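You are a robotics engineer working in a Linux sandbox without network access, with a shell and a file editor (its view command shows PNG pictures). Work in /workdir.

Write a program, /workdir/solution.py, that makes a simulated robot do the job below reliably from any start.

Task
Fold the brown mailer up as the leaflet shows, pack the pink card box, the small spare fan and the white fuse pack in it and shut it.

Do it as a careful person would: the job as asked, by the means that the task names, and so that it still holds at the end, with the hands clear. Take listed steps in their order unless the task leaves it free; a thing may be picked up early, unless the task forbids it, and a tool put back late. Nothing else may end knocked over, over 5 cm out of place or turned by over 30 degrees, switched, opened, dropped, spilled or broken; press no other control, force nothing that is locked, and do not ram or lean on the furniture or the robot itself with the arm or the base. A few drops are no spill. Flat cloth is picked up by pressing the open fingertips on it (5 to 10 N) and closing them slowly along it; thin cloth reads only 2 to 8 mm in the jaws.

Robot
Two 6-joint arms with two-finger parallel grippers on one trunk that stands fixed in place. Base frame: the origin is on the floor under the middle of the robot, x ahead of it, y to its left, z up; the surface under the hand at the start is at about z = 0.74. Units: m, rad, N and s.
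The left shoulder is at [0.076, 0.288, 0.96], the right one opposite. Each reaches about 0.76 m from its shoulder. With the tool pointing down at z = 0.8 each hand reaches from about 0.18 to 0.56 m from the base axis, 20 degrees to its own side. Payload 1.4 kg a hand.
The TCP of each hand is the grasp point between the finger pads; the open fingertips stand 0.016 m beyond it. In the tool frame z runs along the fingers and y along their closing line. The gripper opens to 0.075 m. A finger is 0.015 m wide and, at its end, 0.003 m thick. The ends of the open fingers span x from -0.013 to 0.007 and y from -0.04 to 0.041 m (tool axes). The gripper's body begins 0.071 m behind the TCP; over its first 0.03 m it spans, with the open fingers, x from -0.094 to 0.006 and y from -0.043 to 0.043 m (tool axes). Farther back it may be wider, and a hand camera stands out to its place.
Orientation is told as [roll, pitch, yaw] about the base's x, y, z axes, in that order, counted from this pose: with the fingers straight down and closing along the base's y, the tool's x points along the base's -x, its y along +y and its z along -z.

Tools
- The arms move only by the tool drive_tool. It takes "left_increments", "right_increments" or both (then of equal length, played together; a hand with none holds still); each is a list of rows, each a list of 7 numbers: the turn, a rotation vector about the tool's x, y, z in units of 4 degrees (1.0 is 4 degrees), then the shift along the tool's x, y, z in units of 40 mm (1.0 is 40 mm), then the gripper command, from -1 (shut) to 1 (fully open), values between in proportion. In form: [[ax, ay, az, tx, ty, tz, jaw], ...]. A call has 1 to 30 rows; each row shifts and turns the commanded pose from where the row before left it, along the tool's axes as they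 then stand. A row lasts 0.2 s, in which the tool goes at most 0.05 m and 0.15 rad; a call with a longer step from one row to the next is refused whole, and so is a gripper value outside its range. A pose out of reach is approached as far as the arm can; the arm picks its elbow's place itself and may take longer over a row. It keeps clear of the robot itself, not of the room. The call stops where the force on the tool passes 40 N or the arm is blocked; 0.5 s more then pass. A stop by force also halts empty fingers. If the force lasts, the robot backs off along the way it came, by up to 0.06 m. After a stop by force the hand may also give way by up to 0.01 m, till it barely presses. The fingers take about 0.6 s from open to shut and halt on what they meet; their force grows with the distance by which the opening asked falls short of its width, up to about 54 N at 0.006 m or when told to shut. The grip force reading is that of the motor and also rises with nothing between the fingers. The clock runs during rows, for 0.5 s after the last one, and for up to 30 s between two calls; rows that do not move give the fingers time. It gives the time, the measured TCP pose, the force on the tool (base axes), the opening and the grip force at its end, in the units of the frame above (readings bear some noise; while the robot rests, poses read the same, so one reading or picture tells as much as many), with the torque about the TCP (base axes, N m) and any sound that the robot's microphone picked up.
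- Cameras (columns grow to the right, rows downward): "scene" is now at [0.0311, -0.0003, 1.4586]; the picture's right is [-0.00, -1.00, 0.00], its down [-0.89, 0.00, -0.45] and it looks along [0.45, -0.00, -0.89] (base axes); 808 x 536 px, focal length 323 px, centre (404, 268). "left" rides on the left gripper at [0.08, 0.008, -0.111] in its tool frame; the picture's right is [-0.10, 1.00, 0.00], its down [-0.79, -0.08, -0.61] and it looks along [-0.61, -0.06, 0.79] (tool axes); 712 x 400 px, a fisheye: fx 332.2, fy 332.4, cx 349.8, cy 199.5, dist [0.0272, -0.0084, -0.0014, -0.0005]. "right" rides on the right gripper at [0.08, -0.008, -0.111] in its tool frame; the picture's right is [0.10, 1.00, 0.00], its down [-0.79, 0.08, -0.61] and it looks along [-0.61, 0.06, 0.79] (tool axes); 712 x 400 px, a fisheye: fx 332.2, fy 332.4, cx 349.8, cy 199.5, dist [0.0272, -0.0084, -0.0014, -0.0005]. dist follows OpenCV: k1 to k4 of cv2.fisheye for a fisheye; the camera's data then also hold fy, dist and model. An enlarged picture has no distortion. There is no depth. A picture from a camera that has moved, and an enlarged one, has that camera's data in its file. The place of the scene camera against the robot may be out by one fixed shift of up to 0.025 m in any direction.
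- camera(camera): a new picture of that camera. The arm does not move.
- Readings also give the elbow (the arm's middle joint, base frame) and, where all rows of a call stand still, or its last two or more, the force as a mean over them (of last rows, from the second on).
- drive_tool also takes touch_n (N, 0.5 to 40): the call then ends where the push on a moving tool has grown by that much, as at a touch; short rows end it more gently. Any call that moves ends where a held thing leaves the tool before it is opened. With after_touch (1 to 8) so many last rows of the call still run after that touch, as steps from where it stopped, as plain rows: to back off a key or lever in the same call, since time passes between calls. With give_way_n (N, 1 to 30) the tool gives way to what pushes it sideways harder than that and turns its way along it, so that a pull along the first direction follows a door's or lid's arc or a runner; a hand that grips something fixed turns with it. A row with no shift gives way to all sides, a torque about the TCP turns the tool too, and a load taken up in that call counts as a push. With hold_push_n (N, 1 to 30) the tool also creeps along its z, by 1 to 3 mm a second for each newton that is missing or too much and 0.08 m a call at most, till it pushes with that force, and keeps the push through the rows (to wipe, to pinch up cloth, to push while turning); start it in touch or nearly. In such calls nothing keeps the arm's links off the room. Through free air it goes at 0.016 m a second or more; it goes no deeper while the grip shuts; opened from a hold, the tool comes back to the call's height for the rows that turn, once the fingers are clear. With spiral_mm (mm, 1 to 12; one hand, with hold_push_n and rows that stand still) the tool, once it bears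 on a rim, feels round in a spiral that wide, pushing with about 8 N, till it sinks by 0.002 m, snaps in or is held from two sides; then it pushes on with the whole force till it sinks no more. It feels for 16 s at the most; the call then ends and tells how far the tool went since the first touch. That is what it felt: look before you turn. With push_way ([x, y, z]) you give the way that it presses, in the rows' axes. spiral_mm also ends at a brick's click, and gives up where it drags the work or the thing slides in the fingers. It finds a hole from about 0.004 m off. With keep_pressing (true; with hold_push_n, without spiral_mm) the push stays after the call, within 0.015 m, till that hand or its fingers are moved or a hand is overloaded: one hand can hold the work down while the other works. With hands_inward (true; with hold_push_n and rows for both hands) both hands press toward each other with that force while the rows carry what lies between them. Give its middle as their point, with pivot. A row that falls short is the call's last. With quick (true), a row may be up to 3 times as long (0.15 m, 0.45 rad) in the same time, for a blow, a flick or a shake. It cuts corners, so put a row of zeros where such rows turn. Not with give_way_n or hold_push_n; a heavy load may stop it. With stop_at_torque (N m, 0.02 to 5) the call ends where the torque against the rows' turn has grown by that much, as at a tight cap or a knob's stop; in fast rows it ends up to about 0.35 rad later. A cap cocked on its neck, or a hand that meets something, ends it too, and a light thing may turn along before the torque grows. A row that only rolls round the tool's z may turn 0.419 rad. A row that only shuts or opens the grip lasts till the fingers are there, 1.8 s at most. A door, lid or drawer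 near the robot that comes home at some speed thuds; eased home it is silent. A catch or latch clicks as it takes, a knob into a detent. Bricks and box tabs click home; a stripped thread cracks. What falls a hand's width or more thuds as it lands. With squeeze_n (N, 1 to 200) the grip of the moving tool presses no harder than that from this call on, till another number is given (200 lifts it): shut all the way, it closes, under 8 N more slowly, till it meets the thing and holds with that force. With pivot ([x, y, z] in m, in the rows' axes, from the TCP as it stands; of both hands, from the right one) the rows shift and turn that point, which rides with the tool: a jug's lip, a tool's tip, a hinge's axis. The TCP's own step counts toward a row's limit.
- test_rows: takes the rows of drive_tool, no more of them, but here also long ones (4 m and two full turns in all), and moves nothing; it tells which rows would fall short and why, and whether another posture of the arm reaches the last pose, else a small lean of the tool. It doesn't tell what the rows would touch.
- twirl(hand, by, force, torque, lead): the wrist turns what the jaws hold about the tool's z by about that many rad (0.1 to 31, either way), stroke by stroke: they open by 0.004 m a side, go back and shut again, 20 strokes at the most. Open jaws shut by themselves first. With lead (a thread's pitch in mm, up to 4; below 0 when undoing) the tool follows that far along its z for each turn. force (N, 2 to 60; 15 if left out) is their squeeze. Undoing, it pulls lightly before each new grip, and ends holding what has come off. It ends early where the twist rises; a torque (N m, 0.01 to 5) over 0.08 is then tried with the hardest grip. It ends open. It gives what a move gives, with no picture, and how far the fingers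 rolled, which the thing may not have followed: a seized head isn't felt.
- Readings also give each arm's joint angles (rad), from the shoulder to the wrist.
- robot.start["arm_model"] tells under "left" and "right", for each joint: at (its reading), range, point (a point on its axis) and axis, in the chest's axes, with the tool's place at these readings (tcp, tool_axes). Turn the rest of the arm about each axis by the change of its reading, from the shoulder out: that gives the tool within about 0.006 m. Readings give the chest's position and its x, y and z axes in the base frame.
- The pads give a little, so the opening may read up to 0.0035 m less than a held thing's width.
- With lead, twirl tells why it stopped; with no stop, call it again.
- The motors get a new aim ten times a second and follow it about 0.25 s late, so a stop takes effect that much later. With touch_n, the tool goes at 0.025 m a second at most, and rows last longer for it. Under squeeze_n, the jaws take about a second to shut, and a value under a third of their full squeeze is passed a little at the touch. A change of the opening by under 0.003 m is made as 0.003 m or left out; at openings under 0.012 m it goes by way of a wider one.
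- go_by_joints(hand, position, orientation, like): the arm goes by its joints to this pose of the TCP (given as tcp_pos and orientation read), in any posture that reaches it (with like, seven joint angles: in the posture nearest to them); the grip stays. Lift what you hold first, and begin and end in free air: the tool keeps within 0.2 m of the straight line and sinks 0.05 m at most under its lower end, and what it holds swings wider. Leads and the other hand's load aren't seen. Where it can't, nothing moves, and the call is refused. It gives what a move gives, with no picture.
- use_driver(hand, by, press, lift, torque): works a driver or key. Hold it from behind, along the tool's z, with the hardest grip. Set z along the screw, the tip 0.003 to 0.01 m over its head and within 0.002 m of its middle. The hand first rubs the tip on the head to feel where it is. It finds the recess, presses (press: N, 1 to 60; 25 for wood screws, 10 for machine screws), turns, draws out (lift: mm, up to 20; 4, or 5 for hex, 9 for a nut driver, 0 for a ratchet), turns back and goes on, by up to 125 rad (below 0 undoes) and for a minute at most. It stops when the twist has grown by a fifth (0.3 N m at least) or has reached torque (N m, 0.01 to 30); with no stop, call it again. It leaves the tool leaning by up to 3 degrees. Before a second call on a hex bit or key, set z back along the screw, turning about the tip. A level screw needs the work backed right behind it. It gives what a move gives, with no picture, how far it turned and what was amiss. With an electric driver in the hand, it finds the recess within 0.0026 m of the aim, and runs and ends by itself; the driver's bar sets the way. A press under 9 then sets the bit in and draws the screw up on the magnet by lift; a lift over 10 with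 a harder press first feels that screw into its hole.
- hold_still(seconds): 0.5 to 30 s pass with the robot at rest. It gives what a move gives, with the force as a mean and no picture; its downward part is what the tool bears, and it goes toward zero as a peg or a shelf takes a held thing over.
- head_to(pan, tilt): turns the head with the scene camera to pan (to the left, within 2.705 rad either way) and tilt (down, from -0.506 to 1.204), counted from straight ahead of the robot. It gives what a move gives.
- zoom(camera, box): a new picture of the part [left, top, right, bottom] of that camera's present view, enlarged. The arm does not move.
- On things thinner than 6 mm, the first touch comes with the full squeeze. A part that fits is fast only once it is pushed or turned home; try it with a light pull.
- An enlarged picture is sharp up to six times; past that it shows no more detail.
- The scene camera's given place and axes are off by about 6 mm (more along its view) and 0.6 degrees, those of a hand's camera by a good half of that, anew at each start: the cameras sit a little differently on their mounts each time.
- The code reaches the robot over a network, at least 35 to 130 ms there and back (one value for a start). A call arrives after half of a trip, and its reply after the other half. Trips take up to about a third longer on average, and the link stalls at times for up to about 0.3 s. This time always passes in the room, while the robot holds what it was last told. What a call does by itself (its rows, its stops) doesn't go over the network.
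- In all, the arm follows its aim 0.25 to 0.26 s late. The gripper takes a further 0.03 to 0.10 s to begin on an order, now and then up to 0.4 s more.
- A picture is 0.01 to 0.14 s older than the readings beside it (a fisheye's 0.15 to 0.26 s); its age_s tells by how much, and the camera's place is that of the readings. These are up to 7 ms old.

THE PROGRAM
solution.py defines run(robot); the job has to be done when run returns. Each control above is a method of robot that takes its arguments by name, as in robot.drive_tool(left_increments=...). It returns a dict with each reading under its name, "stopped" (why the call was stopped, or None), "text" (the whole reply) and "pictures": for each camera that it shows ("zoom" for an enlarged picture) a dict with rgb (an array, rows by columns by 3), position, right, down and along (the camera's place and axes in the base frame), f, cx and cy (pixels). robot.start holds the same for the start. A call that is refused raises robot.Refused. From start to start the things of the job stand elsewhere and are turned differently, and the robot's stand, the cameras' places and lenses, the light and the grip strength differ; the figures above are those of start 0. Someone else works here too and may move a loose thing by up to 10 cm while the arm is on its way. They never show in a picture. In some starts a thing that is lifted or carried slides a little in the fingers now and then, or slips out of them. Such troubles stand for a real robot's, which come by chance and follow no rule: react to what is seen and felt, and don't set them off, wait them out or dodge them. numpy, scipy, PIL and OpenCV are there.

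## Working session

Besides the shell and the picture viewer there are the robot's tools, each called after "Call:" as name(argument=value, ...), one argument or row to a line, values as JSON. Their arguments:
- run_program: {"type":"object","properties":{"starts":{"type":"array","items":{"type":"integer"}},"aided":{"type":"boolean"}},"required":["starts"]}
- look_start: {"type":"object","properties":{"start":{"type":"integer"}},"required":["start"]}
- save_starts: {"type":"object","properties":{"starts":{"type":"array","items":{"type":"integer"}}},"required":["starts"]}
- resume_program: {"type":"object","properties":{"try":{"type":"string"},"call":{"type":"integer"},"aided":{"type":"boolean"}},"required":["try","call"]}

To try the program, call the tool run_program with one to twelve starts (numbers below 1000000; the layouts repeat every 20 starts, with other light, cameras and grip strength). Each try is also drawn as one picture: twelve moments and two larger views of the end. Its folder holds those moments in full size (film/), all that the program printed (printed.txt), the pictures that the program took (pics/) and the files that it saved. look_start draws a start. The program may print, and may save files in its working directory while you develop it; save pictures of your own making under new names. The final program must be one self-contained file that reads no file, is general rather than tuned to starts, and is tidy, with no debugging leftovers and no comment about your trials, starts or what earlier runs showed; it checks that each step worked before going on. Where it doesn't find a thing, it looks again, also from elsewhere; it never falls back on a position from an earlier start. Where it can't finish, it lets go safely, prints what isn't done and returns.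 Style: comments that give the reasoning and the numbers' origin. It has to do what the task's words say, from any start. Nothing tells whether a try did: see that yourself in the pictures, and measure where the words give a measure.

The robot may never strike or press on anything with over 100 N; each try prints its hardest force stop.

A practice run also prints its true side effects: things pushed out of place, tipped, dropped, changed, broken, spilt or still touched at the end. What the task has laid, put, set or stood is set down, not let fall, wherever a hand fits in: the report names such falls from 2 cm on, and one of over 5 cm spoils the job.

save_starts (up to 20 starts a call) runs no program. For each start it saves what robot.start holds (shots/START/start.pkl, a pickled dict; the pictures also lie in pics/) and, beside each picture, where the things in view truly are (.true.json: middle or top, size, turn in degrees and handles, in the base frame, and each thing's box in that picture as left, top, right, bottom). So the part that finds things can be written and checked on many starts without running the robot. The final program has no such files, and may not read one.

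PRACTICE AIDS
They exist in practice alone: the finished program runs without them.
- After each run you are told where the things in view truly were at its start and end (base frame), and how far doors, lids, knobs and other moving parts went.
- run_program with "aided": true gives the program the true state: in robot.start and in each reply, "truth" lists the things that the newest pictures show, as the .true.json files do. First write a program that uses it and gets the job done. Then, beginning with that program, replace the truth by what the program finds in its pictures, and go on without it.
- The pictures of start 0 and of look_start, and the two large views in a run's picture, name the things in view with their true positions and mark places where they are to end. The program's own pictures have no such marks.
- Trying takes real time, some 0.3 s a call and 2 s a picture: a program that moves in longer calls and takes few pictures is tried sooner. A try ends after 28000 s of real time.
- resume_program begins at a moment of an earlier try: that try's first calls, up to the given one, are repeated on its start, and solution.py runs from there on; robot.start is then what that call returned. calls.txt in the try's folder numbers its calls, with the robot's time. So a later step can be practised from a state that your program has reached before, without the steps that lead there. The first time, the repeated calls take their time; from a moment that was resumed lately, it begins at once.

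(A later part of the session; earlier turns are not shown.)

Call:
run_program(
  starts=[0,1,2,3,4,5,6,7,8,9,10,11],
  aided=true,
)

```text
start 0: the program ran to its end; ended at 1436 s after 530 calls; force stops 0; side effects: none; picture: runs/078_start0/film.png
truly, at the start (base frame, m): brown mailer middle [0.323, -0.016, 0.741], turned -94.0 degrees; pink card box middle [0.43, -0.286, 0.748], turned 121.0 degrees; brown mailer inside top [0.327, -0.016, 0.743], turned -94.0 degrees; small spare fan middle [0.427, 0.31, 0.748], turned -158.0 degrees; white fuse pack middle [0.508, -0.228, 0.748], turned 112.0 degrees; brown mailer right inner wall middle [0.311, -0.204, 0.741], turned to -0.0 degrees (shut 90.0, open 0.0); brown mailer left outer wall middle [0.331, 0.104, 0.741], turned to -0.0 degrees (shut 90.0, open 0.0); brown mailer right wall top middle [0.313, -0.171, 0.741], turned to -0.0 degrees (shut 90.0, open 0.0); brown mailer left wall top middle [0.333, 0.138, 0.741], turned to -0.0 degrees (shut 90.0, open 0.0); brown mailer left front ear middle [0.249, 0.096, 0.741], turned to -0.0 degrees (shut 90.0, open 0.0); brown mailer left back ear middle [0.412, 0.086, 0.741], turned to 0.0 degrees (shut 90.0, open 0.0); brown mailer right outer wall middle [0.316, -0.136, 0.741], turned to -0.0 degrees (shut 90.0, open 0.0); brown mailer left inner wall middle [0.335, 0.172, 0.741], turned to -0.0 degrees (shut 90.0, open 0.0); brown mailer right back ear middle [0.398, -0.129, 0.741], turned to 0.0 degrees (shut 90.0, open 0.0); brown mailer front wall middle [0.241, -0.011, 0.741], turned to -0.0 degrees (shut 90.0, open 0.0); brown mailer back wall middle [0.406, -0.021, 0.741], turned to -0.0 degrees (shut 90.0, open 0.0)
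truly, at the end (base frame, m): brown mailer middle [0.458, 0.007, 0.741], turned -132.0 degrees; pink card box middle [0.457, -0.004, 0.751], turned 138.0 degrees; brown mailer inside top [0.461, 0.004, 0.743], turned -132.0 degrees; small spare fan middle [0.493, 0.039, 0.751], turned -41.0 degrees; white fuse pack middle [0.423, -0.033, 0.751], turned 137.0 degrees
truly, parts that move: brown mailer right inner wall turns from 90 (shut) to 0 (open) degrees: -0 at the start, -0 to 108.9 on the way, 97.3 at the end; brown mailer left outer wall turns from 90 (shut) to 0 (open) degrees: -0 at the start, -0 to 90.4 on the way, 89.6 at the end; brown mailer right wall top turns from 90 (shut) to 0 (open) degrees: -0 at the start, -0 to 99.3 on the way, 82 at the end; brown mailer left wall top turns from 90 (shut) to 0 (open) degrees: -0 at the start, -0 to 99.3 on the way, 81.5 at the end; brown mailer left front ear turns from 90 (shut) to 0 (open) degrees: -0 at the start, -7.2 to 155.8 on the way, 89.5 at the end; brown mailer left back ear turns from 90 (shut) to 0 (open) degrees: 0 at the start, -55.9 to 148 on the way, 89.5 at the end; brown mailer right outer wall turns from 90 (shut) to 0 (open) degrees: -0 at the start, -0 to 90.4 on the way, 89.6 at the end; brown mailer left inner wall turns from 90 (shut) to 0 (open) degrees: -0 at the start, -0 to 110.4 on the way, 97.8 at the end
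Stopped because the right arm finds no free way. Not done: shut the lid

start 1: the program ran to its end; ended at 1426 s after 426 calls; force stops 0; side effects: none; picture: runs/078_start1/film.png
truly, at the start (base frame, m): brown mailer middle [0.552, -0.088, 0.741], turned 70.0 degrees; pink card box middle [0.397, -0.379, 0.748], turned -32.0 degrees; brown mailer inside top [0.548, -0.087, 0.743], turned 70.0 degrees; small spare fan middle [0.401, 0.22, 0.748], turned -72.0 degrees; brown mailer tuck flap middle [0.324, -0.007, 0.741], turned to -0.0 degrees (shut 90.0, open 0.0); brown mailer lid middle [0.397, -0.033, 0.741], turned to -0.0 degrees (shut 90.0, open 0.0); brown mailer left lid wing middle [0.364, -0.127, 0.741], turned to 0.0 degrees (shut 90.0, open 0.0); brown mailer right lid wing middle [0.431, 0.061, 0.741], turned to 0.0 degrees (shut 90.0, open 0.0); brown mailer left back ear middle [0.439, -0.162, 0.741], turned to 0.0 degrees (shut 90.0, open 0.0); brown mailer left inner wall middle [0.489, -0.266, 0.741], turned to -0.0 degrees (shut 90.0, open 0.0); brown mailer left wall top middle [0.501, -0.234, 0.741], turned to -0.0 degrees (shut 90.0, open 0.0); brown mailer left outer wall middle [0.512, -0.201, 0.741], turned to -0.0 degrees (shut 90.0, open 0.0); brown mailer back wall middle [0.474, -0.06, 0.741], turned to -0.0 degrees (shut 90.0, open 0.0); brown mailer right back ear middle [0.511, 0.041, 0.741], turned to 0.0 degrees (shut 90.0, open 0.0); brown mailer left front ear middle [0.593, -0.216, 0.741], turned to -0.0 degrees (shut 90.0, open 0.0); brown mailer right outer wall middle [0.592, 0.025, 0.741], turned to -0.0 degrees (shut 90.0, open 0.0)
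truly, at the end (base frame, m): brown mailer middle [0.577, -0.12, 0.742], turned -34.0 degrees; pink card box middle [0.397, -0.379, 0.748], turned -32.0 degrees; brown mailer inside top [0.579, -0.116, 0.743], turned -34.0 degrees; small spare fan middle [0.404, 0.354, 0.748], turned -90.0 degrees; white fuse pack middle [0.638, -0.361, 0.748], turned -39.0 degrees
truly, parts that move: brown mailer tuck flap turns from 90 (shut) to 0 (open) degrees: -0 at the start, -0.2 to 0.1 on the way, 0 at the end; brown mailer lid turns from 90 (shut) to 0 (open) degrees: -0 at the start, -0 to 0.1 on the way, 0 at the end; brown mailer left lid wing turns from 90 (shut) to 0 (open) degrees: 0 at the start, -0.1 to 0.1 on the way, 0 at the end; brown mailer right lid wing turns from 90 (shut) to 0 (open) degrees: 0 at the start, 0 to 0.3 on the way, 0.2 at the end; brown mailer left back ear turns from 90 (shut) to 0 (open) degrees: 0 at the start, 0 to 0.1 on the way, -0 at the end; brown mailer left inner wall turns from 90 (shut) to 0 (open) degrees: -0 at the start, -0 to -0 on the way, -0 at the end; brown mailer left wall top turns from 90 (shut) to 0 (open) degrees: -0 at the start, -0 to 0.2 on the way, 0.2 at the end; brown mailer left outer wall turns from 90 (shut) to 0 (open) degrees: -0 at the start, -0 to -0 on the way, 0 at the end
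Stopped because there is no way to slide the blank. Not done: fold the front wall, crease the back wall, fold the back wall, fold the right side, fold the left side, pack the pink card box, pack the small spare fan, pack the white fuse pack, fold the left wing, fold the right wing, bend the tuck, shut the lid

start 2: the program ran to its end; ended at 1554 s after 561 calls; force stops 0; side effects: none; picture: runs/078_start2/film.png
truly, at the start (base frame, m): brown mailer middle [0.496, -0.114, 0.741], turned -109.0 degrees; pink card box middle [0.568, -0.359, 0.748], turned 101.0 degrees; brown mailer inside top [0.5, -0.116, 0.743], turned -109.0 degrees; small spare fan middle [0.45, 0.184, 0.748], turned 99.0 degrees; white fuse pack middle [0.49, -0.401, 0.748], turned -113.0 degrees; brown mailer left front ear middle [0.455, 0.014, 0.741], turned to -0.0 degrees (shut 90.0, open 0.0); brown mailer front wall middle [0.418, -0.087, 0.741], turned to 0.0 degrees (shut 90.0, open 0.0); brown mailer right front ear middle [0.383, -0.189, 0.741], turned to -0.0 degrees (shut 90.0, open 0.0); brown mailer left outer wall middle [0.536, -0.001, 0.741], turned to -0.0 degrees (shut 90.0, open 0.0); brown mailer left wall top middle [0.547, 0.032, 0.741], turned to -0.0 degrees (shut 90.0, open 0.0); brown mailer left inner wall middle [0.558, 0.064, 0.741], turned to -0.0 degrees (shut 90.0, open 0.0); brown mailer right inner wall middle [0.433, -0.292, 0.741], turned to -0.0 degrees (shut 90.0, open 0.0); brown mailer right outer wall middle [0.456, -0.227, 0.741], turned to -0.0 degrees (shut 90.0, open 0.0); brown mailer left back ear middle [0.608, -0.04, 0.741], turned to 0.0 degrees (shut 90.0, open 0.0); brown mailer right wall top middle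 [0.445, -0.26, 0.741], turned to -0.0 degrees (shut 90.0, open 0.0); brown mailer back wall middle [0.574, -0.142, 0.741], turned to -0.0 degrees (shut 90.0, open 0.0)
truly, at the end (base frame, m): small spare fan middle [0.489, 0.048, 0.751], turned -131.0 degrees
truly, parts that move: brown mailer left front ear turns from 90 (shut) to 0 (open) degrees: -0 at the start, -5.7 to 155.7 on the way, 89.5 at the end; brown mailer front wall turns from 90 (shut) to 0 (open) degrees: 0 at the start, 0 to 137.7 on the way, 89.2 at the end; brown mailer right front ear turns from 90 (shut) to 0 (open) degrees: -0 at the start, -5.7 to 156.3 on the way, 89.5 at the end; brown mailer left outer wall turns from 90 (shut) to 0 (open) degrees: -0 at the start, -0 to 90.3 on the way, 89.6 at the end; brown mailer left wall top turns from 90 (shut) to 0 (open) degrees: -0 at the start, -0 to 99.1 on the way, 83.1 at the end; brown mailer left inner wall turns from 90 (shut) to 0 (open) degrees: -0 at the start, -0 to 110.2 on the way, 96.2 at the end; brown mailer right inner wall turns from 90 (shut) to 0 (open) degrees: -0 at the start, -0 to 112.2 on the way, 98.5 at the end; brown mailer right outer wall turns from 90 (shut) to 0 (open) degrees: -0 at the start, -0 to 90.4 on the way, 89.6 at the end

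start 3: the program ran to its end; ended at 1639 s after 599 calls; force stops 0; side effects: none; picture: runs/078_start3/film.png
truly, at the start (base frame, m): brown mailer middle [0.374, 0.048, 0.741], turned -145.0 degrees; pink card box middle [0.598, -0.217, 0.748], turned -46.0 degrees; brown mailer inside top [0.376, 0.045, 0.743], turned -145.0 degrees; small spare fan middle [0.437, 0.296, 0.748], turned -111.0 degrees; white fuse pack middle [0.377, -0.276, 0.748], turned 155.0 degrees; brown mailer left front ear middle [0.416, 0.176, 0.741], turned to -0.0 degrees (shut 90.0, open 0.0); brown mailer front wall middle [0.327, 0.116, 0.741], turned to 0.0 degrees (shut 90.0, open 0.0); brown mailer left outer wall middle [0.472, 0.116, 0.741], turned to -0.0 degrees (shut 90.0, open 0.0); brown mailer left wall top middle [0.501, 0.136, 0.741], turned to -0.0 degrees (shut 90.0, open 0.0); brown mailer left inner wall middle [0.529, 0.155, 0.741], turned to -0.0 degrees (shut 90.0, open 0.0); brown mailer right wall top middle [0.246, -0.04, 0.741], turned to -0.0 degrees (shut 90.0, open 0.0); brown mailer right inner wall middle [0.219, -0.06, 0.741], turned to -0.0 degrees (shut 90.0, open 0.0); brown mailer right outer wall middle [0.275, -0.02, 0.741], turned to -0.0 degrees (shut 90.0, open 0.0); brown mailer right back ear middle [0.332, -0.08, 0.741], turned to 0.0 degrees (shut 90.0, open 0.0); brown mailer right front ear middle [0.239, 0.054, 0.741], turned to -0.0 degrees (shut 90.0, open 0.0); brown mailer left back ear middle [0.509, 0.042, 0.741], turned to 0.0 degrees (shut 90.0, open 0.0)
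truly, at the end (base frame, m): brown mailer middle [0.462, 0.004, 0.741], turned -131.0 degrees; pink card box middle [0.456, -0.007, 0.751], turned -41.0 degrees; brown mailer inside top [0.465, 0.001, 0.743], turned -131.0 degrees; small spare fan middle [0.492, 0.042, 0.751], turned -41.0 degrees; white fuse pack middle [0.424, -0.041, 0.751], turned 140.0 degrees
truly, parts that move: brown mailer left front ear turns from 90 (shut) to 0 (open) degrees: -0 at the start, -8.9 to 154.3 on the way, 89.5 at the end; brown mailer front wall turns from 90 (shut) to 0 (open) degrees: 0 at the start, -0.3 to 139.2 on the way, 90.3 at the end; brown mailer left outer wall turns from 90 (shut) to 0 (open) degrees: -0 at the start, -0.4 to 90.4 on the way, 89.6 at the end; brown mailer left wall top turns from 90 (shut) to 0 (open) degrees: -0 at the start, -0 to 99 on the way, 84.5 at the end; brown mailer left inner wall turns from 90 (shut) to 0 (open) degrees: -0 at the start, -0 to 112.4 on the way, 94.8 at the end; brown mailer right wall top turns from 90 (shut) to 0 (open) degrees: -0 at the start, -0 to 98.8 on the way, 93.4 at the end; brown mailer right inner wall turns from 90 (shut) to 0 (open) degrees: -0 at the start, -0 to 108.1 on the way, 86 at the end; brown mailer right outer wall turns from 90 (shut) to 0 (open) degrees: -0 at the start, -0 to 90.4 on the way, 89.6 at the end
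Stopped because the right arm finds no free way. Not done: bend the tuck, shut the lid

start 4: the program ran to its end; ended at 1467 s after 551 calls; force stops 0; side effects: none; picture: runs/078_start4/film.png
truly, at the start (base frame, m): brown mailer middle [0.486, -0.054, 0.741], turned -121.0 degrees; pink card box middle [0.372, -0.32, 0.748], turned 64.0 degrees; brown mailer inside top [0.489, -0.056, 0.743], turned -121.0 degrees; small spare fan middle [0.439, 0.221, 0.748], turned 102.0 degrees; white fuse pack middle [0.474, -0.374, 0.748], turned 49.0 degrees; brown mailer right inner wall middle [0.388, -0.216, 0.741], turned to -0.0 degrees (shut 90.0, open 0.0); brown mailer right wall top middle [0.406, -0.186, 0.741], turned to -0.0 degrees (shut 90.0, open 0.0); brown mailer front wall middle [0.415, -0.011, 0.741], turned to 0.0 degrees (shut 90.0, open 0.0); brown mailer right front ear middle [0.36, -0.104, 0.741], turned to -0.0 degrees (shut 90.0, open 0.0); brown mailer right outer wall middle [0.424, -0.157, 0.741], turned to -0.0 degrees (shut 90.0, open 0.0); brown mailer right back ear middle [0.5, -0.188, 0.741], turned to 0.0 degrees (shut 90.0, open 0.0); brown mailer left front ear middle [0.471, 0.081, 0.741], turned to -0.0 degrees (shut 90.0, open 0.0); brown mailer right lid wing middle [0.575, -0.224, 0.741], turned to 0.0 degrees (shut 90.0, open 0.0); brown mailer left outer wall middle [0.547, 0.049, 0.741], turned to -0.0 degrees (shut 90.0, open 0.0); brown mailer back wall middle [0.557, -0.096, 0.741], turned to -0.0 degrees (shut 90.0, open 0.0); brown mailer left wall top middle [0.565, 0.079, 0.741], turned to -0.0 degrees (shut 90.0, open 0.0)
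truly, at the end (base frame, m): small spare fan middle [0.486, 0.045, 0.751], turned -128.0 degrees
truly, parts that move: brown mailer right inner wall turns from 90 (shut) to 0 (open) degrees: -0 at the start, -0 to 110.9 on the way, 97.6 at the end; brown mailer right wall top turns from 90 (shut) to 0 (open) degrees: -0 at the start, -0 to 98.7 on the way, 81.7 at the end; brown mailer front wall turns from 90 (shut) to 0 (open) degrees: 0 at the start, 0 to 137.9 on the way, 89.2 at the end; brown mailer right front ear turns from 90 (shut) to 0 (open) degrees: -0 at the start, -6.1 to 153.5 on the way, 89.5 at the end; brown mailer right outer wall turns from 90 (shut) to 0 (open) degrees: -0 at the start, -0 to 90.4 on the way, 89.6 at the end; brown mailer right back ear turns from 90 (shut) to 0 (open) degrees: 0 at the start, -45.8 to 144.1 on the way, 89.4 at the end; brown mailer left front ear turns from 90 (shut) to 0 (open) degrees: -0 at the start, -6.1 to 155.6 on the way, 89.5 at the end; brown mailer right lid wing turns from 90 (shut) to 0 (open) degrees: 0 at the start, 0 to 149.4 on the way, 89.1 at the end

start 5: the program ran to its end; ended at 1631 s after 595 calls; force stops 0; side effects: none; picture: runs/078_start5/film.png
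truly, at the start (base frame, m): brown mailer middle [0.531, 0.004, 0.741], turned 63.0 degrees; pink card box middle [0.449, -0.449, 0.748], turned 75.0 degrees; brown mailer inside top [0.528, 0.006, 0.743], turned 63.0 degrees; small spare fan middle [0.471, 0.259, 0.748], turned -20.0 degrees; white fuse pack middle [0.481, -0.349, 0.748], turned 32.0 degrees; brown mailer tuck flap middle [0.315, 0.113, 0.741], turned to -0.0 degrees (shut 90.0, open 0.0); brown mailer lid middle [0.385, 0.078, 0.741], turned to -0.0 degrees (shut 90.0, open 0.0); brown mailer left lid wing middle [0.34, -0.011, 0.741], turned to 0.0 degrees (shut 90.0, open 0.0); brown mailer right lid wing middle [0.43, 0.167, 0.741], turned to 0.0 degrees (shut 90.0, open 0.0); brown mailer back wall middle [0.457, 0.042, 0.741], turned to -0.0 degrees (shut 90.0, open 0.0); brown mailer left inner wall middle [0.446, -0.164, 0.741], turned to -0.0 degrees (shut 90.0, open 0.0); brown mailer left back ear middle [0.41, -0.055, 0.741], turned to 0.0 degrees (shut 90.0, open 0.0); brown mailer left wall top middle [0.462, -0.134, 0.741], turned to -0.0 degrees (shut 90.0, open 0.0); brown mailer right back ear middle [0.507, 0.137, 0.741], turned to 0.0 degrees (shut 90.0, open 0.0); brown mailer left outer wall middle [0.477, -0.103, 0.741], turned to -0.0 degrees (shut 90.0, open 0.0); brown mailer left front ear middle [0.556, -0.129, 0.741], turned to -0.0 degrees (shut 90.0, open 0.0)
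truly, at the end (base frame, m): small spare fan middle [0.507, 0.04, 0.751], turned 140.0 degrees
truly, parts that move: brown mailer tuck flap turns from 90 (shut) to 0 (open) degrees: -0 at the start, -2.5 to 113 on the way, 88.1 at the end; brown mailer lid turns from 90 (shut) to 0 (open) degrees: -0 at the start, -53.8 to 91.5 on the way, 91.5 at the end; brown mailer left lid wing turns from 90 (shut) to 0 (open) degrees: 0 at the start, -1.4 to 146.7 on the way, 89.1 at the end; brown mailer right lid wing turns from 90 (shut) to 0 (open) degrees: 0 at the start, -0.4 to 150.2 on the way, 89.1 at the end; brown mailer back wall turns from 90 (shut) to 0 (open) degrees: -0 at the start, -0 to 145.8 on the way, 91.2 at the end; brown mailer left inner wall turns from 90 (shut) to 0 (open) degrees: -0 at the start, -0 to 103.6 on the way, 97.6 at the end; brown mailer left back ear turns from 90 (shut) to 0 (open) degrees: 0 at the start, -48.9 to 140.2 on the way, 89.5 at the end; brown mailer left wall top turns from 90 (shut) to 0 (open) degrees: -0 at the start, -0 to 99.3 on the way, 81.7 at the end

start 6: the program ran to its end; ended at 1473 s after 539 calls; force stops 0; side effects: none; picture: runs/078_start6/film.png
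truly, at the start (base frame, m): brown mailer middle [0.467, -0.125, 0.741], turned -107.0 degrees; pink card box middle [0.669, -0.423, 0.748], turned 92.0 degrees; brown mailer inside top [0.471, -0.126, 0.743], turned -107.0 degrees; small spare fan middle [0.424, 0.159, 0.748], turned -3.0 degrees; white fuse pack middle [0.498, -0.367, 0.748], turned -152.0 degrees; brown mailer right front ear middle [0.357, -0.204, 0.741], turned to -0.0 degrees (shut 90.0, open 0.0); brown mailer right inner wall middle [0.412, -0.305, 0.741], turned to -0.0 degrees (shut 90.0, open 0.0); brown mailer right wall top middle [0.422, -0.273, 0.741], turned to -0.0 degrees (shut 90.0, open 0.0); brown mailer right outer wall middle [0.432, -0.24, 0.741], turned to -0.0 degrees (shut 90.0, open 0.0); brown mailer left front ear middle [0.42, 0.002, 0.741], turned to -0.0 degrees (shut 90.0, open 0.0); brown mailer front wall middle [0.388, -0.101, 0.741], turned to 0.0 degrees (shut 90.0, open 0.0); brown mailer right back ear middle [0.514, -0.251, 0.741], turned to 0.0 degrees (shut 90.0, open 0.0); brown mailer left outer wall middle [0.502, -0.01, 0.741], turned to -0.0 degrees (shut 90.0, open 0.0); brown mailer left wall top middle [0.512, 0.023, 0.741], turned to -0.0 degrees (shut 90.0, open 0.0); brown mailer left inner wall middle [0.522, 0.056, 0.741], turned to -0.0 degrees (shut 90.0, open 0.0); brown mailer back wall middle [0.546, -0.149, 0.741], turned to -0.0 degrees (shut 90.0, open 0.0)
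truly, at the end (base frame, m): small spare fan middle [0.484, 0.049, 0.751], turned 140.0 degrees; brown mailer front wall middle [0.412, 0.048, 0.773], turned to 89.2 degrees (shut 90.0, open 0.0)
truly, parts that move: brown mailer right front ear turns from 90 (shut) to 0 (open) degrees: -0 at the start, -6 to 161.9 on the way, 89.5 at the end; brown mailer right inner wall turns from 90 (shut) to 0 (open) degrees: -0 at the start, -0 to 110.6 on the way, 101.5 at the end; brown mailer right wall top turns from 90 (shut) to 0 (open) degrees: -0 at the start, -0 to 92.4 on the way, 77.7 at the end; brown mailer right outer wall turns from 90 (shut) to 0 (open) degrees: -0 at the start, -0 to 90.4 on the way, 89.7 at the end; brown mailer left front ear turns from 90 (shut) to 0 (open) degrees: -0 at the start, -6 to 153.9 on the way, 89.5 at the end; brown mailer front wall turns from 90 (shut) to 0 (open) degrees: 0 at the start, 0 to 137.8 on the way, 89.2 at the end; brown mailer right back ear turns from 90 (shut) to 0 (open) degrees: 0 at the start, -27.8 to 142.9 on the way, 89.5 at the end; brown mailer left outer wall turns from 90 (shut) to 0 (open) degrees: -0 at the start, -0 to 90.4 on the way, 89.6 at the end

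start 7: the program ran to its end; ended at 1483 s after 547 calls; force stops 0; side effects: none; picture: runs/078_start7/film.png
truly, at the start (base frame, m): brown mailer middle [0.471, -0.017, 0.741], turned -84.0 degrees; pink card box middle [0.396, -0.326, 0.748], turned 34.0 degrees; brown mailer inside top [0.475, -0.017, 0.743], turned -84.0 degrees; small spare fan middle [0.555, 0.193, 0.748], turned 56.0 degrees; white fuse pack middle [0.508, -0.331, 0.748], turned 91.0 degrees; brown mailer right front ear middle [0.401, -0.132, 0.741], turned to -0.0 degrees (shut 90.0, open 0.0); brown mailer right inner wall middle [0.49, -0.205, 0.741], turned to -0.0 degrees (shut 90.0, open 0.0); brown mailer right wall top middle [0.487, -0.171, 0.741], turned to -0.0 degrees (shut 90.0, open 0.0); brown mailer right outer wall middle [0.483, -0.136, 0.741], turned to -0.0 degrees (shut 90.0, open 0.0); brown mailer front wall middle [0.389, -0.026, 0.741], turned to 0.0 degrees (shut 90.0, open 0.0); brown mailer right back ear middle [0.563, -0.116, 0.741], turned to 0.0 degrees (shut 90.0, open 0.0); brown mailer left inner wall middle [0.451, 0.171, 0.741], turned to -0.0 degrees (shut 90.0, open 0.0); brown mailer left front ear middle [0.379, 0.082, 0.741], turned to -0.0 degrees (shut 90.0, open 0.0); brown mailer back wall middle [0.554, -0.008, 0.741], turned to -0.0 degrees (shut 90.0, open 0.0); brown mailer left wall top middle [0.455, 0.137, 0.741], turned to -0.0 degrees (shut 90.0, open 0.0); brown mailer right lid wing middle [0.645, -0.1, 0.741], turned to 0.0 degrees (shut 90.0, open 0.0)
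truly, at the end (base frame, m): brown mailer middle [0.441, -0.009, 0.741], turned -65.0 degrees; pink card box middle [0.448, -0.018, 0.751], turned 24.0 degrees; brown mailer inside top [0.444, -0.007, 0.743], turned -65.0 degrees; small spare fan middle [0.422, 0.035, 0.751], turned -65.0 degrees; white fuse pack middle [0.464, -0.063, 0.751], turned 22.0 degrees
truly, parts that move: brown mailer right front ear turns from 90 (shut) to 0 (open) degrees: -0 at the start, -6.9 to 153.1 on the way, 89.5 at the end; brown mailer right inner wall turns from 90 (shut) to 0 (open) degrees: -0 at the start, -0 to 111.6 on the way, 98.6 at the end; brown mailer right wall top turns from 90 (shut) to 0 (open) degrees: -0 at the start, -0 to 99 on the way, 80.7 at the end; brown mailer right outer wall turns from 90 (shut) to 0 (open) degrees: -0 at the start, -0 to 90.4 on the way, 89.6 at the end; brown mailer front wall turns from 90 (shut) to 0 (open) degrees: 0 at the start, 0 to 138.3 on the way, 89.2 at the end; brown mailer right back ear turns from 90 (shut) to 0 (open) degrees: 0 at the start, -45.9 to 144.8 on the way, 89.5 at the end; brown mailer left inner wall turns from 90 (shut) to 0 (open) degrees: -0 at the start, -0 to 110.8 on the way, 85.4 at the end; brown mailer left front ear turns from 90 (shut) to 0 (open) degrees: -0 at the start, -6.9 to 154.8 on the way, 89.4 at the end
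Stopped because the jaws did not close on the wall. Not done: fold the right wing, bend the tuck, shut the lid

start 8: the program ran to its end; ended at 649 s after 238 calls; force stops 0; side effects: none; picture: runs/078_start8/film.png
truly, at the start (base frame, m): brown mailer middle [0.384, -0.037, 0.741], turned -81.0 degrees; pink card box middle [0.515, -0.38, 0.748], turned -46.0 degrees; brown mailer inside top [0.388, -0.036, 0.743], turned -81.0 degrees; small spare fan middle [0.302, 0.217, 0.748], turned -66.0 degrees; white fuse pack middle [0.579, -0.209, 0.748], turned 3.0 degrees; brown mailer left front ear middle [0.286, 0.056, 0.741], turned to -0.0 degrees (shut 90.0, open 0.0); brown mailer left outer wall middle [0.364, 0.082, 0.741], turned to -0.0 degrees (shut 90.0, open 0.0); brown mailer front wall middle [0.303, -0.05, 0.741], turned to 0.0 degrees (shut 90.0, open 0.0); brown mailer left wall top middle [0.359, 0.116, 0.741], turned to -0.0 degrees (shut 90.0, open 0.0); brown mailer left inner wall middle [0.353, 0.15, 0.741], turned to -0.0 degrees (shut 90.0, open 0.0); brown mailer left back ear middle [0.447, 0.083, 0.741], turned to 0.0 degrees (shut 90.0, open 0.0); brown mailer back wall middle [0.466, -0.023, 0.741], turned to -0.0 degrees (shut 90.0, open 0.0); brown mailer right front ear middle [0.321, -0.156, 0.741], turned to -0.0 degrees (shut 90.0, open 0.0); brown mailer right outer wall middle [0.404, -0.155, 0.741], turned to -0.0 degrees (shut 90.0, open 0.0); brown mailer left lid wing middle [0.53, 0.089, 0.741], turned to 0.0 degrees (shut 90.0, open 0.0); brown mailer right back ear middle [0.482, -0.129, 0.741], turned to 0.0 degrees (shut 90.0, open 0.0)
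truly, at the end (base frame, m): brown mailer middle [0.353, -0.01, 0.742], turned -83.0 degrees; pink card box middle [0.515, -0.38, 0.748], turned -46.0 degrees; brown mailer inside top [0.357, -0.009, 0.743], turned -83.0 degrees; small spare fan middle [0.414, 0.352, 0.748], turned -90.0 degrees; white fuse pack middle [0.411, -0.351, 0.748], turned 1.0 degrees; brown mailer left inner wall middle [0.33, 0.177, 0.742], turned to 0.0 degrees (shut 90.0, open 0.0); brown mailer right inner wall middle [0.376, -0.197, 0.742], turned to -0.0 degrees (shut 90.0, open 0.0); brown mailer left wall top middle [0.334, 0.144, 0.742], turned to -0.0 degrees (shut 90.0, open 0.0); brown mailer right wall top middle [0.372, -0.164, 0.742], turned to 0.0 degrees (shut 90.0, open 0.0); brown mailer right front ear middle [0.285, -0.127, 0.742], turned to 0.1 degrees (shut 90.0, open 0.0); brown mailer left outer wall middle [0.338, 0.109, 0.742], turned to 0.1 degrees (shut 90.0, open 0.0); brown mailer left front ear middle [0.259, 0.087, 0.742], turned to 0.0 degrees (shut 90.0, open 0.0); brown mailer right outer wall middle [0.368, -0.129, 0.742], turned to -0.0 degrees (shut 90.0, open 0.0)
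truly, parts that move: brown mailer left front ear turns from 90 (shut) to 0 (open) degrees: -0 at the start, -0 to -0 on the way, 0 at the end; brown mailer left outer wall turns from 90 (shut) to 0 (open) degrees: -0 at the start, -0 to 0.1 on the way, 0.1 at the end; brown mailer front wall turns from 90 (shut) to 0 (open) degrees: 0 at the start, 0 to 0.1 on the way, 0.1 at the end; brown mailer left wall top turns from 90 (shut) to 0 (open) degrees: -0 at the start, -0 to 0.1 on the way, -0 at the end; brown mailer left inner wall turns from 90 (shut) to 0 (open) degrees: -0 at the start, -0 to 0.1 on the way, 0 at the end; brown mailer left back ear turns from 90 (shut) to 0 (open) degrees: 0 at the start, 0 to 0.2 on the way, 0.2 at the end; brown mailer back wall turns from 90 (shut) to 0 (open) degrees: -0 at the start, -0 to -0 on the way, -0 at the end; brown mailer right front ear turns from 90 (shut) to 0 (open) degrees: -0 at the start, -0 to 0.1 on the way, 0.1 at the end
Stopped because the front wall does not stay up. Not done: fold the front wall, crease the back wall, fold the back wall, fold the right side, fold the left side, pack the pink card box, pack the small spare fan, pack the white fuse pack, fold the left wing, fold the right wing, bend the tuck, shut the lid

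start 9: the program ran to its end; ended at 1450 s after 526 calls; force stops 0; side effects: none; picture: runs/078_start9/film.png
truly, at the start (base frame, m): brown mailer middle [0.414, -0.111, 0.741], turned -77.0 degrees; pink card box middle [0.468, -0.408, 0.748], turned 129.0 degrees; brown mailer inside top [0.418, -0.11, 0.743], turned -77.0 degrees; small spare fan middle [0.421, 0.352, 0.748], turned -177.0 degrees; white fuse pack middle [0.573, -0.284, 0.748], turned 74.0 degrees; brown mailer left inner wall middle [0.372, 0.073, 0.741], turned to -0.0 degrees (shut 90.0, open 0.0); brown mailer left wall top middle [0.38, 0.04, 0.741], turned to -0.0 degrees (shut 90.0, open 0.0); brown mailer left outer wall middle [0.388, 0.006, 0.741], turned to -0.0 degrees (shut 90.0, open 0.0); brown mailer left front ear middle [0.311, -0.024, 0.741], turned to -0.0 degrees (shut 90.0, open 0.0); brown mailer left back ear middle [0.47, 0.012, 0.741], turned to 0.0 degrees (shut 90.0, open 0.0); brown mailer right front ear middle [0.359, -0.234, 0.741], turned to -0.0 degrees (shut 90.0, open 0.0); brown mailer front wall middle [0.334, -0.129, 0.741], turned to 0.0 degrees (shut 90.0, open 0.0); brown mailer right outer wall middle [0.441, -0.228, 0.741], turned to -0.0 degrees (shut 90.0, open 0.0); brown mailer right wall top middle [0.449, -0.262, 0.741], turned to -0.0 degrees (shut 90.0, open 0.0); brown mailer right inner wall middle [0.456, -0.295, 0.741], turned to -0.0 degrees (shut 90.0, open 0.0); brown mailer left lid wing middle [0.552, 0.023, 0.741], turned to 0.0 degrees (shut 90.0, open 0.0)
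truly, at the end (base frame, m): small spare fan middle [0.507, 0.047, 0.751], turned -39.0 degrees
truly, parts that move: brown mailer left inner wall turns from 90 (shut) to 0 (open) degrees: -0 at the start, -0 to 111.8 on the way, 98.6 at the end; brown mailer left wall top turns from 90 (shut) to 0 (open) degrees: -0 at the start, -0 to 99.2 on the way, 80.7 at the end; brown mailer left outer wall turns from 90 (shut) to 0 (open) degrees: -0 at the start, -0 to 90.3 on the way, 89.6 at the end; brown mailer left front ear turns from 90 (shut) to 0 (open) degrees: -0 at the start, -7.9 to 154.8 on the way, 89.5 at the end; brown mailer left back ear turns from 90 (shut) to 0 (open) degrees: 0 at the start, -27.8 to 149.1 on the way, 89.5 at the end; brown mailer right front ear turns from 90 (shut) to 0 (open) degrees: -0 at the start, -7.9 to 154.8 on the way, 89.5 at the end; brown mailer front wall turns from 90 (shut) to 0 (open) degrees: 0 at the start, 0 to 138.7 on the way, 89.2 at the end; brown mailer right outer wall turns from 90 (shut) to 0 (open) degrees: -0 at the start, -0 to 90.4 on the way, 89.7 at the end

start 10: the program ran to its end; ended at 1478 s after 538 calls; force stops 0; side effects: none; picture: runs/078_start10/film.png
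truly, at the start (base frame, m): brown mailer middle [0.425, -0.063, 0.741], turned -75.0 degrees; pink card box middle [0.544, -0.311, 0.748], turned 26.0 degrees; brown mailer inside top [0.429, -0.062, 0.743], turned -75.0 degrees; small spare fan middle [0.388, 0.278, 0.748], turned -22.0 degrees; white fuse pack middle [0.4, -0.336, 0.748], turned -26.0 degrees; brown mailer left front ear middle [0.318, 0.019, 0.741], turned to -0.0 degrees (shut 90.0, open 0.0); brown mailer left wall top middle [0.385, 0.086, 0.741], turned to -0.0 degrees (shut 90.0, open 0.0); brown mailer left outer wall middle [0.394, 0.053, 0.741], turned to -0.0 degrees (shut 90.0, open 0.0); brown mailer left inner wall middle [0.376, 0.119, 0.741], turned to -0.0 degrees (shut 90.0, open 0.0); brown mailer front wall middle [0.345, -0.085, 0.741], turned to 0.0 degrees (shut 90.0, open 0.0); brown mailer right front ear middle [0.374, -0.188, 0.741], turned to -0.0 degrees (shut 90.0, open 0.0); brown mailer left back ear middle [0.476, 0.062, 0.741], turned to 0.0 degrees (shut 90.0, open 0.0); brown mailer right wall top middle [0.465, -0.213, 0.741], turned to -0.0 degrees (shut 90.0, open 0.0); brown mailer right outer wall middle [0.456, -0.179, 0.741], turned to -0.0 degrees (shut 90.0, open 0.0); brown mailer right inner wall middle [0.474, -0.245, 0.741], turned to -0.0 degrees (shut 90.0, open 0.0); brown mailer back wall middle [0.505, -0.042, 0.741], turned to -0.0 degrees (shut 90.0, open 0.0)
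truly, at the end (base frame, m): small spare fan middle [0.482, 0.049, 0.751], turned 49.0 degrees
truly, parts that move: brown mailer left front ear turns from 90 (shut) to 0 (open) degrees: -0 at the start, -7.5 to 157 on the way, 89.5 at the end; brown mailer left wall top turns from 90 (shut) to 0 (open) degrees: -0 at the start, -0 to 99 on the way, 93.9 at the end; brown mailer left outer wall turns from 90 (shut) to 0 (open) degrees: -0 at the start, -0 to 90.4 on the way, 89.6 at the end; brown mailer left inner wall turns from 90 (shut) to 0 (open) degrees: -0 at the start, -0 to 110.3 on the way, 85.4 at the end; brown mailer front wall turns from 90 (shut) to 0 (open) degrees: 0 at the start, 0 to 138.6 on the way, 89.2 at the end; brown mailer right front ear turns from 90 (shut) to 0 (open) degrees: -0 at the start, -7.5 to 152.7 on the way, 89.5 at the end; brown mailer left back ear turns from 90 (shut) to 0 (open) degrees: 0 at the start, -63 to 137.3 on the way, 89.4 at the end; brown mailer right wall top turns from 90 (shut) to 0 (open) degrees: -0 at the start, -0 to 99.1 on the way, 81.6 at the end

start 11: the program ran to its end; ended at 630 s after 241 calls; force stops 0; side effects: none; picture: runs/078_start11/film.png
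truly, at the start (base frame, m): brown mailer middle [0.397, -0.076, 0.741], turned -106.0 degrees; pink card box middle [0.51, -0.309, 0.748], turned 96.0 degrees; brown mailer inside top [0.4, -0.077, 0.743], turned -106.0 degrees; small spare fan middle [0.408, 0.207, 0.748], turned -53.0 degrees; white fuse pack middle [0.453, -0.454, 0.748], turned 42.0 degrees; brown mailer left front ear middle [0.347, 0.05, 0.741], turned to -0.0 degrees (shut 90.0, open 0.0); brown mailer right inner wall middle [0.346, -0.258, 0.741], turned to -0.0 degrees (shut 90.0, open 0.0); brown mailer front wall middle [0.317, -0.054, 0.741], turned to 0.0 degrees (shut 90.0, open 0.0); brown mailer right wall top middle [0.355, -0.225, 0.741], turned to -0.0 degrees (shut 90.0, open 0.0); brown mailer right outer wall middle [0.364, -0.191, 0.741], turned to -0.0 degrees (shut 90.0, open 0.0); brown mailer left outer wall middle [0.429, 0.04, 0.741], turned to -0.0 degrees (shut 90.0, open 0.0); brown mailer right back ear middle [0.446, -0.201, 0.741], turned to 0.0 degrees (shut 90.0, open 0.0); brown mailer left wall top middle [0.438, 0.073, 0.741], turned to -0.0 degrees (shut 90.0, open 0.0); brown mailer left inner wall middle [0.447, 0.106, 0.741], turned to -0.0 degrees (shut 90.0, open 0.0); brown mailer right front ear middle [0.289, -0.158, 0.741], turned to -0.0 degrees (shut 90.0, open 0.0); brown mailer right lid wing middle [0.528, -0.216, 0.741], turned to 0.0 degrees (shut 90.0, open 0.0)
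truly, at the end (base frame, m): brown mailer middle [0.353, -0.008, 0.742], turned -83.0 degrees; pink card box middle [0.413, -0.349, 0.748], turned 0.0 degrees; brown mailer inside top [0.357, -0.007, 0.743], turned -83.0 degrees; small spare fan middle [0.409, 0.355, 0.748], turned -90.0 degrees; white fuse pack middle [0.453, -0.454, 0.748], turned 42.0 degrees; brown mailer left inner wall middle [0.329, 0.18, 0.742], turned to -0.0 degrees (shut 90.0, open 0.0); brown mailer left wall top middle [0.334, 0.146, 0.742], turned to 0.1 degrees (shut 90.0, open 0.0); brown mailer left outer wall middle [0.338, 0.111, 0.742], turned to 0.1 degrees (shut 90.0, open 0.0); brown mailer left front ear middle [0.259, 0.089, 0.742], turned to 0.0 degrees (shut 90.0, open 0.0); brown mailer right inner wall middle [0.377, -0.195, 0.742], turned to -0.0 degrees (shut 90.0, open 0.0); brown mailer right wall top middle [0.373, -0.161, 0.742], turned to -0.0 degrees (shut 90.0, open 0.0); brown mailer right front ear middle [0.286, -0.125, 0.742], turned to 0.0 degrees (shut 90.0, open 0.0); brown mailer left back ear middle [0.421, 0.109, 0.742], turned to 0.2 degrees (shut 90.0, open 0.0); brown mailer right outer wall middle [0.369, -0.127, 0.742], turned to 0.0 degrees (shut 90.0, open 0.0)
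truly, parts that move: brown mailer left front ear turns from 90 (shut) to 0 (open) degrees: -0 at the start, -0 to -0 on the way, 0 at the end; brown mailer right inner wall turns from 90 (shut) to 0 (open) degrees: -0 at the start, -0 to -0 on the way, -0 at the end; brown mailer front wall turns from 90 (shut) to 0 (open) degrees: 0 at the start, 0 to 0 on the way, 0 at the end; brown mailer right wall top turns from 90 (shut) to 0 (open) degrees: -0 at the start, -0 to -0 on the way, -0 at the end; brown mailer right outer wall turns from 90 (shut) to 0 (open) degrees: -0 at the start, -0 to -0 on the way, 0 at the end; brown mailer left outer wall turns from 90 (shut) to 0 (open) degrees: -0 at the start, -0 to 0.1 on the way, 0.1 at the end; brown mailer right back ear turns from 90 (shut) to 0 (open) degrees: 0 at the start, 0 to 0.1 on the way, 0.1 at the end; brown mailer left wall top turns from 90 (shut) to 0 (open) degrees: -0 at the start, -0 to 0.1 on the way, 0.1 at the end
Stopped because the front wall does not stay up. Not done: fold the front wall, crease the back wall, fold the back wall, fold the right side, fold the left side, pack the pink card box, pack the small spare fan, pack the white fuse pack, fold the left wing, fold the right wing, bend the tuck, shut the lid
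```

```bash
cd /workdir; for s in 0 1 2 3 4 5 6 7 8 9 10 11; do echo "--- $s"; grep -A1 -e TROUBLE runs/078_start$s/log.txt | grep -v '^--' | cut -c1-200; grep -e CLOSE -e TIGHT -e RESYNC -e 'stopped in' -e 'out of reach' runs/078_start$s/log.txt | cut -c1-100| sort | uniq -c | sort -rn | head -5; done
```

```text
--- 0
1318 TROUBLE the right arm finds no free way l[-190,-496,210] g44.9 F[3,0,-2] r[520,117,214] g0.0 F[-1,-1,1] 
['attempt:1984', 'crease_tuck:1704', 'travel:865', 'route:861']
1349 TROUBLE the right arm finds no free way l[-198,-491,209] g45.2 F[3,-1,-1] r[522,111,215] g0.0 F[0,0,1] 
['attempt:1984', 'crease_tuck:1704', 'travel:865', 'route:861']
1436 TROUBLE the right arm finds no free way l[-187,-488,210] g44.9 F[1,0,-1] r[517,132,212] g40.0 F[1,-1,1] lid=1 tuck=74
['attempt:1984', 'shut_lid:1748', 'travel:865', 'route:861']
1436 TROUBLE the right arm finds no free way l[-187,-488,210] g44.9 F[1,0,-1] r[517,132,212] g40.0 F[1,-1,1] 
['attempt:1984', 'shut_lid:1748', 'travel:865', 'route:861']
1436 TROUBLE the right arm finds no free way l[-187,-488,210] g44.9 F[1,0,-1] r[517,132,212] g40.0 F[1,-1,1] 
['attempt:1984', 'shut_lid:1748', 'travel:865', 'route:861']
--- 1
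694 TROUBLE there is no way to slide the blank l[-550,228,211] g0.0 F[-1,-3,0] r[-5,-531,212] g0.0 F[-4,0,-1] 
['attempt:1984', 'fold_front:1427', 'slide_blank:1252', 'next_stroke:1213']
1332 TROUBLE there is no way to slide the blank l[-634,282,212] g0.0 F[-1,-1,0] r[-111,-491,211] g0.0 F[-4,0,-1] 
['attempt:1984', 'fold_front:1427', 'slide_blank:1252', 'next_stroke:1213']
1426 TROUBLE there is no way to slide the blank l[-633,282,213] g0.0 F[-1,-2,-1] r[-109,-492,211] g0.0 F[-3,-1,-1] 
['attempt:1984', 'fold_front:1427', 'slide_blank:1252', 'next_stroke:1213']
      1    TIGHT hands,stand,leaflet [  9. 107.  74.]
--- 2
1394 TROUBLE the right arm finds no free way l[-173,-475,213] g44.9 F[2,-1,-1] r[517,126,213] g0.0 F[1,0,1] 
['attempt:1984', 'crease_tuck:1704', 'travel:865', 'route:861']
      1    NOTE stopped in row 2 (right hand): the held thing left the tool; the commanded pose is now the m
--- 3
1576 TROUBLE the right arm finds no free way l[-191,-498,213] g44.9 F[4,0,-2] r[517,126,212] g0.0 F[0,-1,1] z=0
['attempt:1984', 'crease_tuck:1704', 'travel:865', 'route:861']
1608 TROUBLE the right arm finds no free way l[-192,-494,212] g44.9 F[4,0,-2] r[519,127,214] g0.0 F[0,0,1] 
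['attempt:1984', 'crease_tuck:1704', 'travel:865', 'route:861']
1639 TROUBLE the right arm finds no free way l[-192,-494,213] g45.0 F[4,-1,-2] r[521,124,214] g0.0 F[1,-1,0] 
['attempt:1984', 'crease_tuck:1704', 'travel:865', 'route:861']
--- 4
1279 TROUBLE the right arm finds no free way l[-185,-492,214] g44.8 F[3,-1,-2] r[518,125,213] g0.0 F[0,-1,0] 
['attempt:1984', 'crease_tuck:1704', 'travel:865', 'route:861']
1310 TROUBLE the right arm finds no free way l[-191,-489,214] g44.6 F[2,-1,-2] r[521,120,214] g0.0 F[1,0,0] 
['attempt:1984', 'crease_tuck:1704', 'travel:865', 'route:861']
      1    NOTE stopped in row 2 (right hand): the held thing left the tool; the commanded pose is now the m
--- 5
260 TROUBLE the small spare fan is no longer where it was l[201,171,57] g75.0 F[1,-3,-1] r[-560,55,211] g75.0 F[0,2,0] x=531 y=4 yaw=63
['attempt:1984', 'clear_the_middle:1902', 'set_aside:1889', 'pick:1839']
      1    NOTE stopped in row 2 (right hand): the held thing left the tool; the commanded pose is now the m
      1    NOTE stopped in row 2 (left hand): the held thing left the tool; the commanded pose is now the me
--- 6
1042 TROUBLE the pink card box is no longer where it was l[-417,-249,205] g44.6 F[0,0,0] r[392,-57,60] g74.9 F[0,0,-2] 
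['attempt:1984', '<lambda>:1965', 'pack:1913', 'put_in:1931', 'pick:1839']
--- 7
892 TROUBLE the side wall did not click into its slot l[-58,-54,26] g2.4 F[0,0,-13] r[551,-131,210] g25.6 F[0,-2,-1] 
['attempt:1984', '<lambda>:1963', 'fold_side:1667']
1424 TROUBLE the jaws did not close on the wall l[-58,-43,31] g0.0 F[1,-1,-2] r[360,-366,212] g45.2 F[-2,-1,-1] 
['attempt:1984', '<lambda>:1967', 'fold_wing:1671', 'take:1367', 'pinch:1343']
1448 TROUBLE the jaws did not close on the wall l[-57,-44,26] g0.0 F[-1,-1,-2] r[348,-375,211] g45.2 F[-1,-1,0] 
['attempt:1984', '<lambda>:1967', 'fold_wing:1671', 'take:1367', 'pinch:1343']
1472 TROUBLE the jaws did not close on the wall l[-57,-42,30] g0.0 F[1,-2,-1] r[333,-389,212] g45.2 F[-1,0,0] 
['attempt:1984', '<lambda>:1967', 'fold_wing:1671', 'take:1367', 'pinch:1343']
      1    NOTE stopped in row 2 (right hand): the held thing left the tool; the commanded pose is now the m
--- 8
499 TROUBLE the front wall does not stay up l[-471,-75,209] g75.0 F[0,-1,0] r[440,-185,210] g74.6 F[1,1,2] 
['attempt:1984', 'fold_front:1456']
574 TROUBLE the front wall does not stay up l[-471,-75,209] g75.0 F[0,-2,1] r[441,-186,209] g74.6 F[1,1,2] 
['attempt:1984', 'fold_front:1456']
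649 TROUBLE the front wall does not stay up l[-471,-74,208] g75.0 F[0,0,1] r[442,-185,209] g74.6 F[0,0,2] 
['attempt:1984', 'fold_front:1456']
--- 9
1030 TROUBLE the small spare fan is no longer where it was l[-368,-53,58] g74.7 F[1,2,0] r[449,-251,210] g51.3 F[-1,-1,0] 
['attempt:1984', '<lambda>:1965', 'pack:1913', 'put_in:1931', 'pick:1839']
1288 TROUBLE the right arm finds no free way l[-192,-495,211] g44.8 F[4,0,0] r[524,114,214] g0.0 F[1,0,2] 
['attempt:1984', 'crease_tuck:1704', 'travel:865', 'route:861']
--- 10
      1    NOTE stopped in row 2 (right hand): the held thing left the tool; the commanded pose is now the m
--- 11
484 TROUBLE the front wall does not stay up l[-419,-83,211] g75.0 F[0,-1,1] r[441,-184,210] g75.0 F[1,1,2] 
['attempt:1984', 'fold_front:1456']
557 TROUBLE the front wall does not stay up l[-418,-83,211] g75.0 F[0,0,1] r[441,-185,209] g75.0 F[0,-1,2] 
['attempt:1984', 'fold_front:1456']
630 TROUBLE the front wall does not stay up l[-418,-84,211] g75.0 F[0,-1,1] r[442,-186,209] g75.0 F[1,-1,0] 
['attempt:1984', 'fold_front:1456']
```

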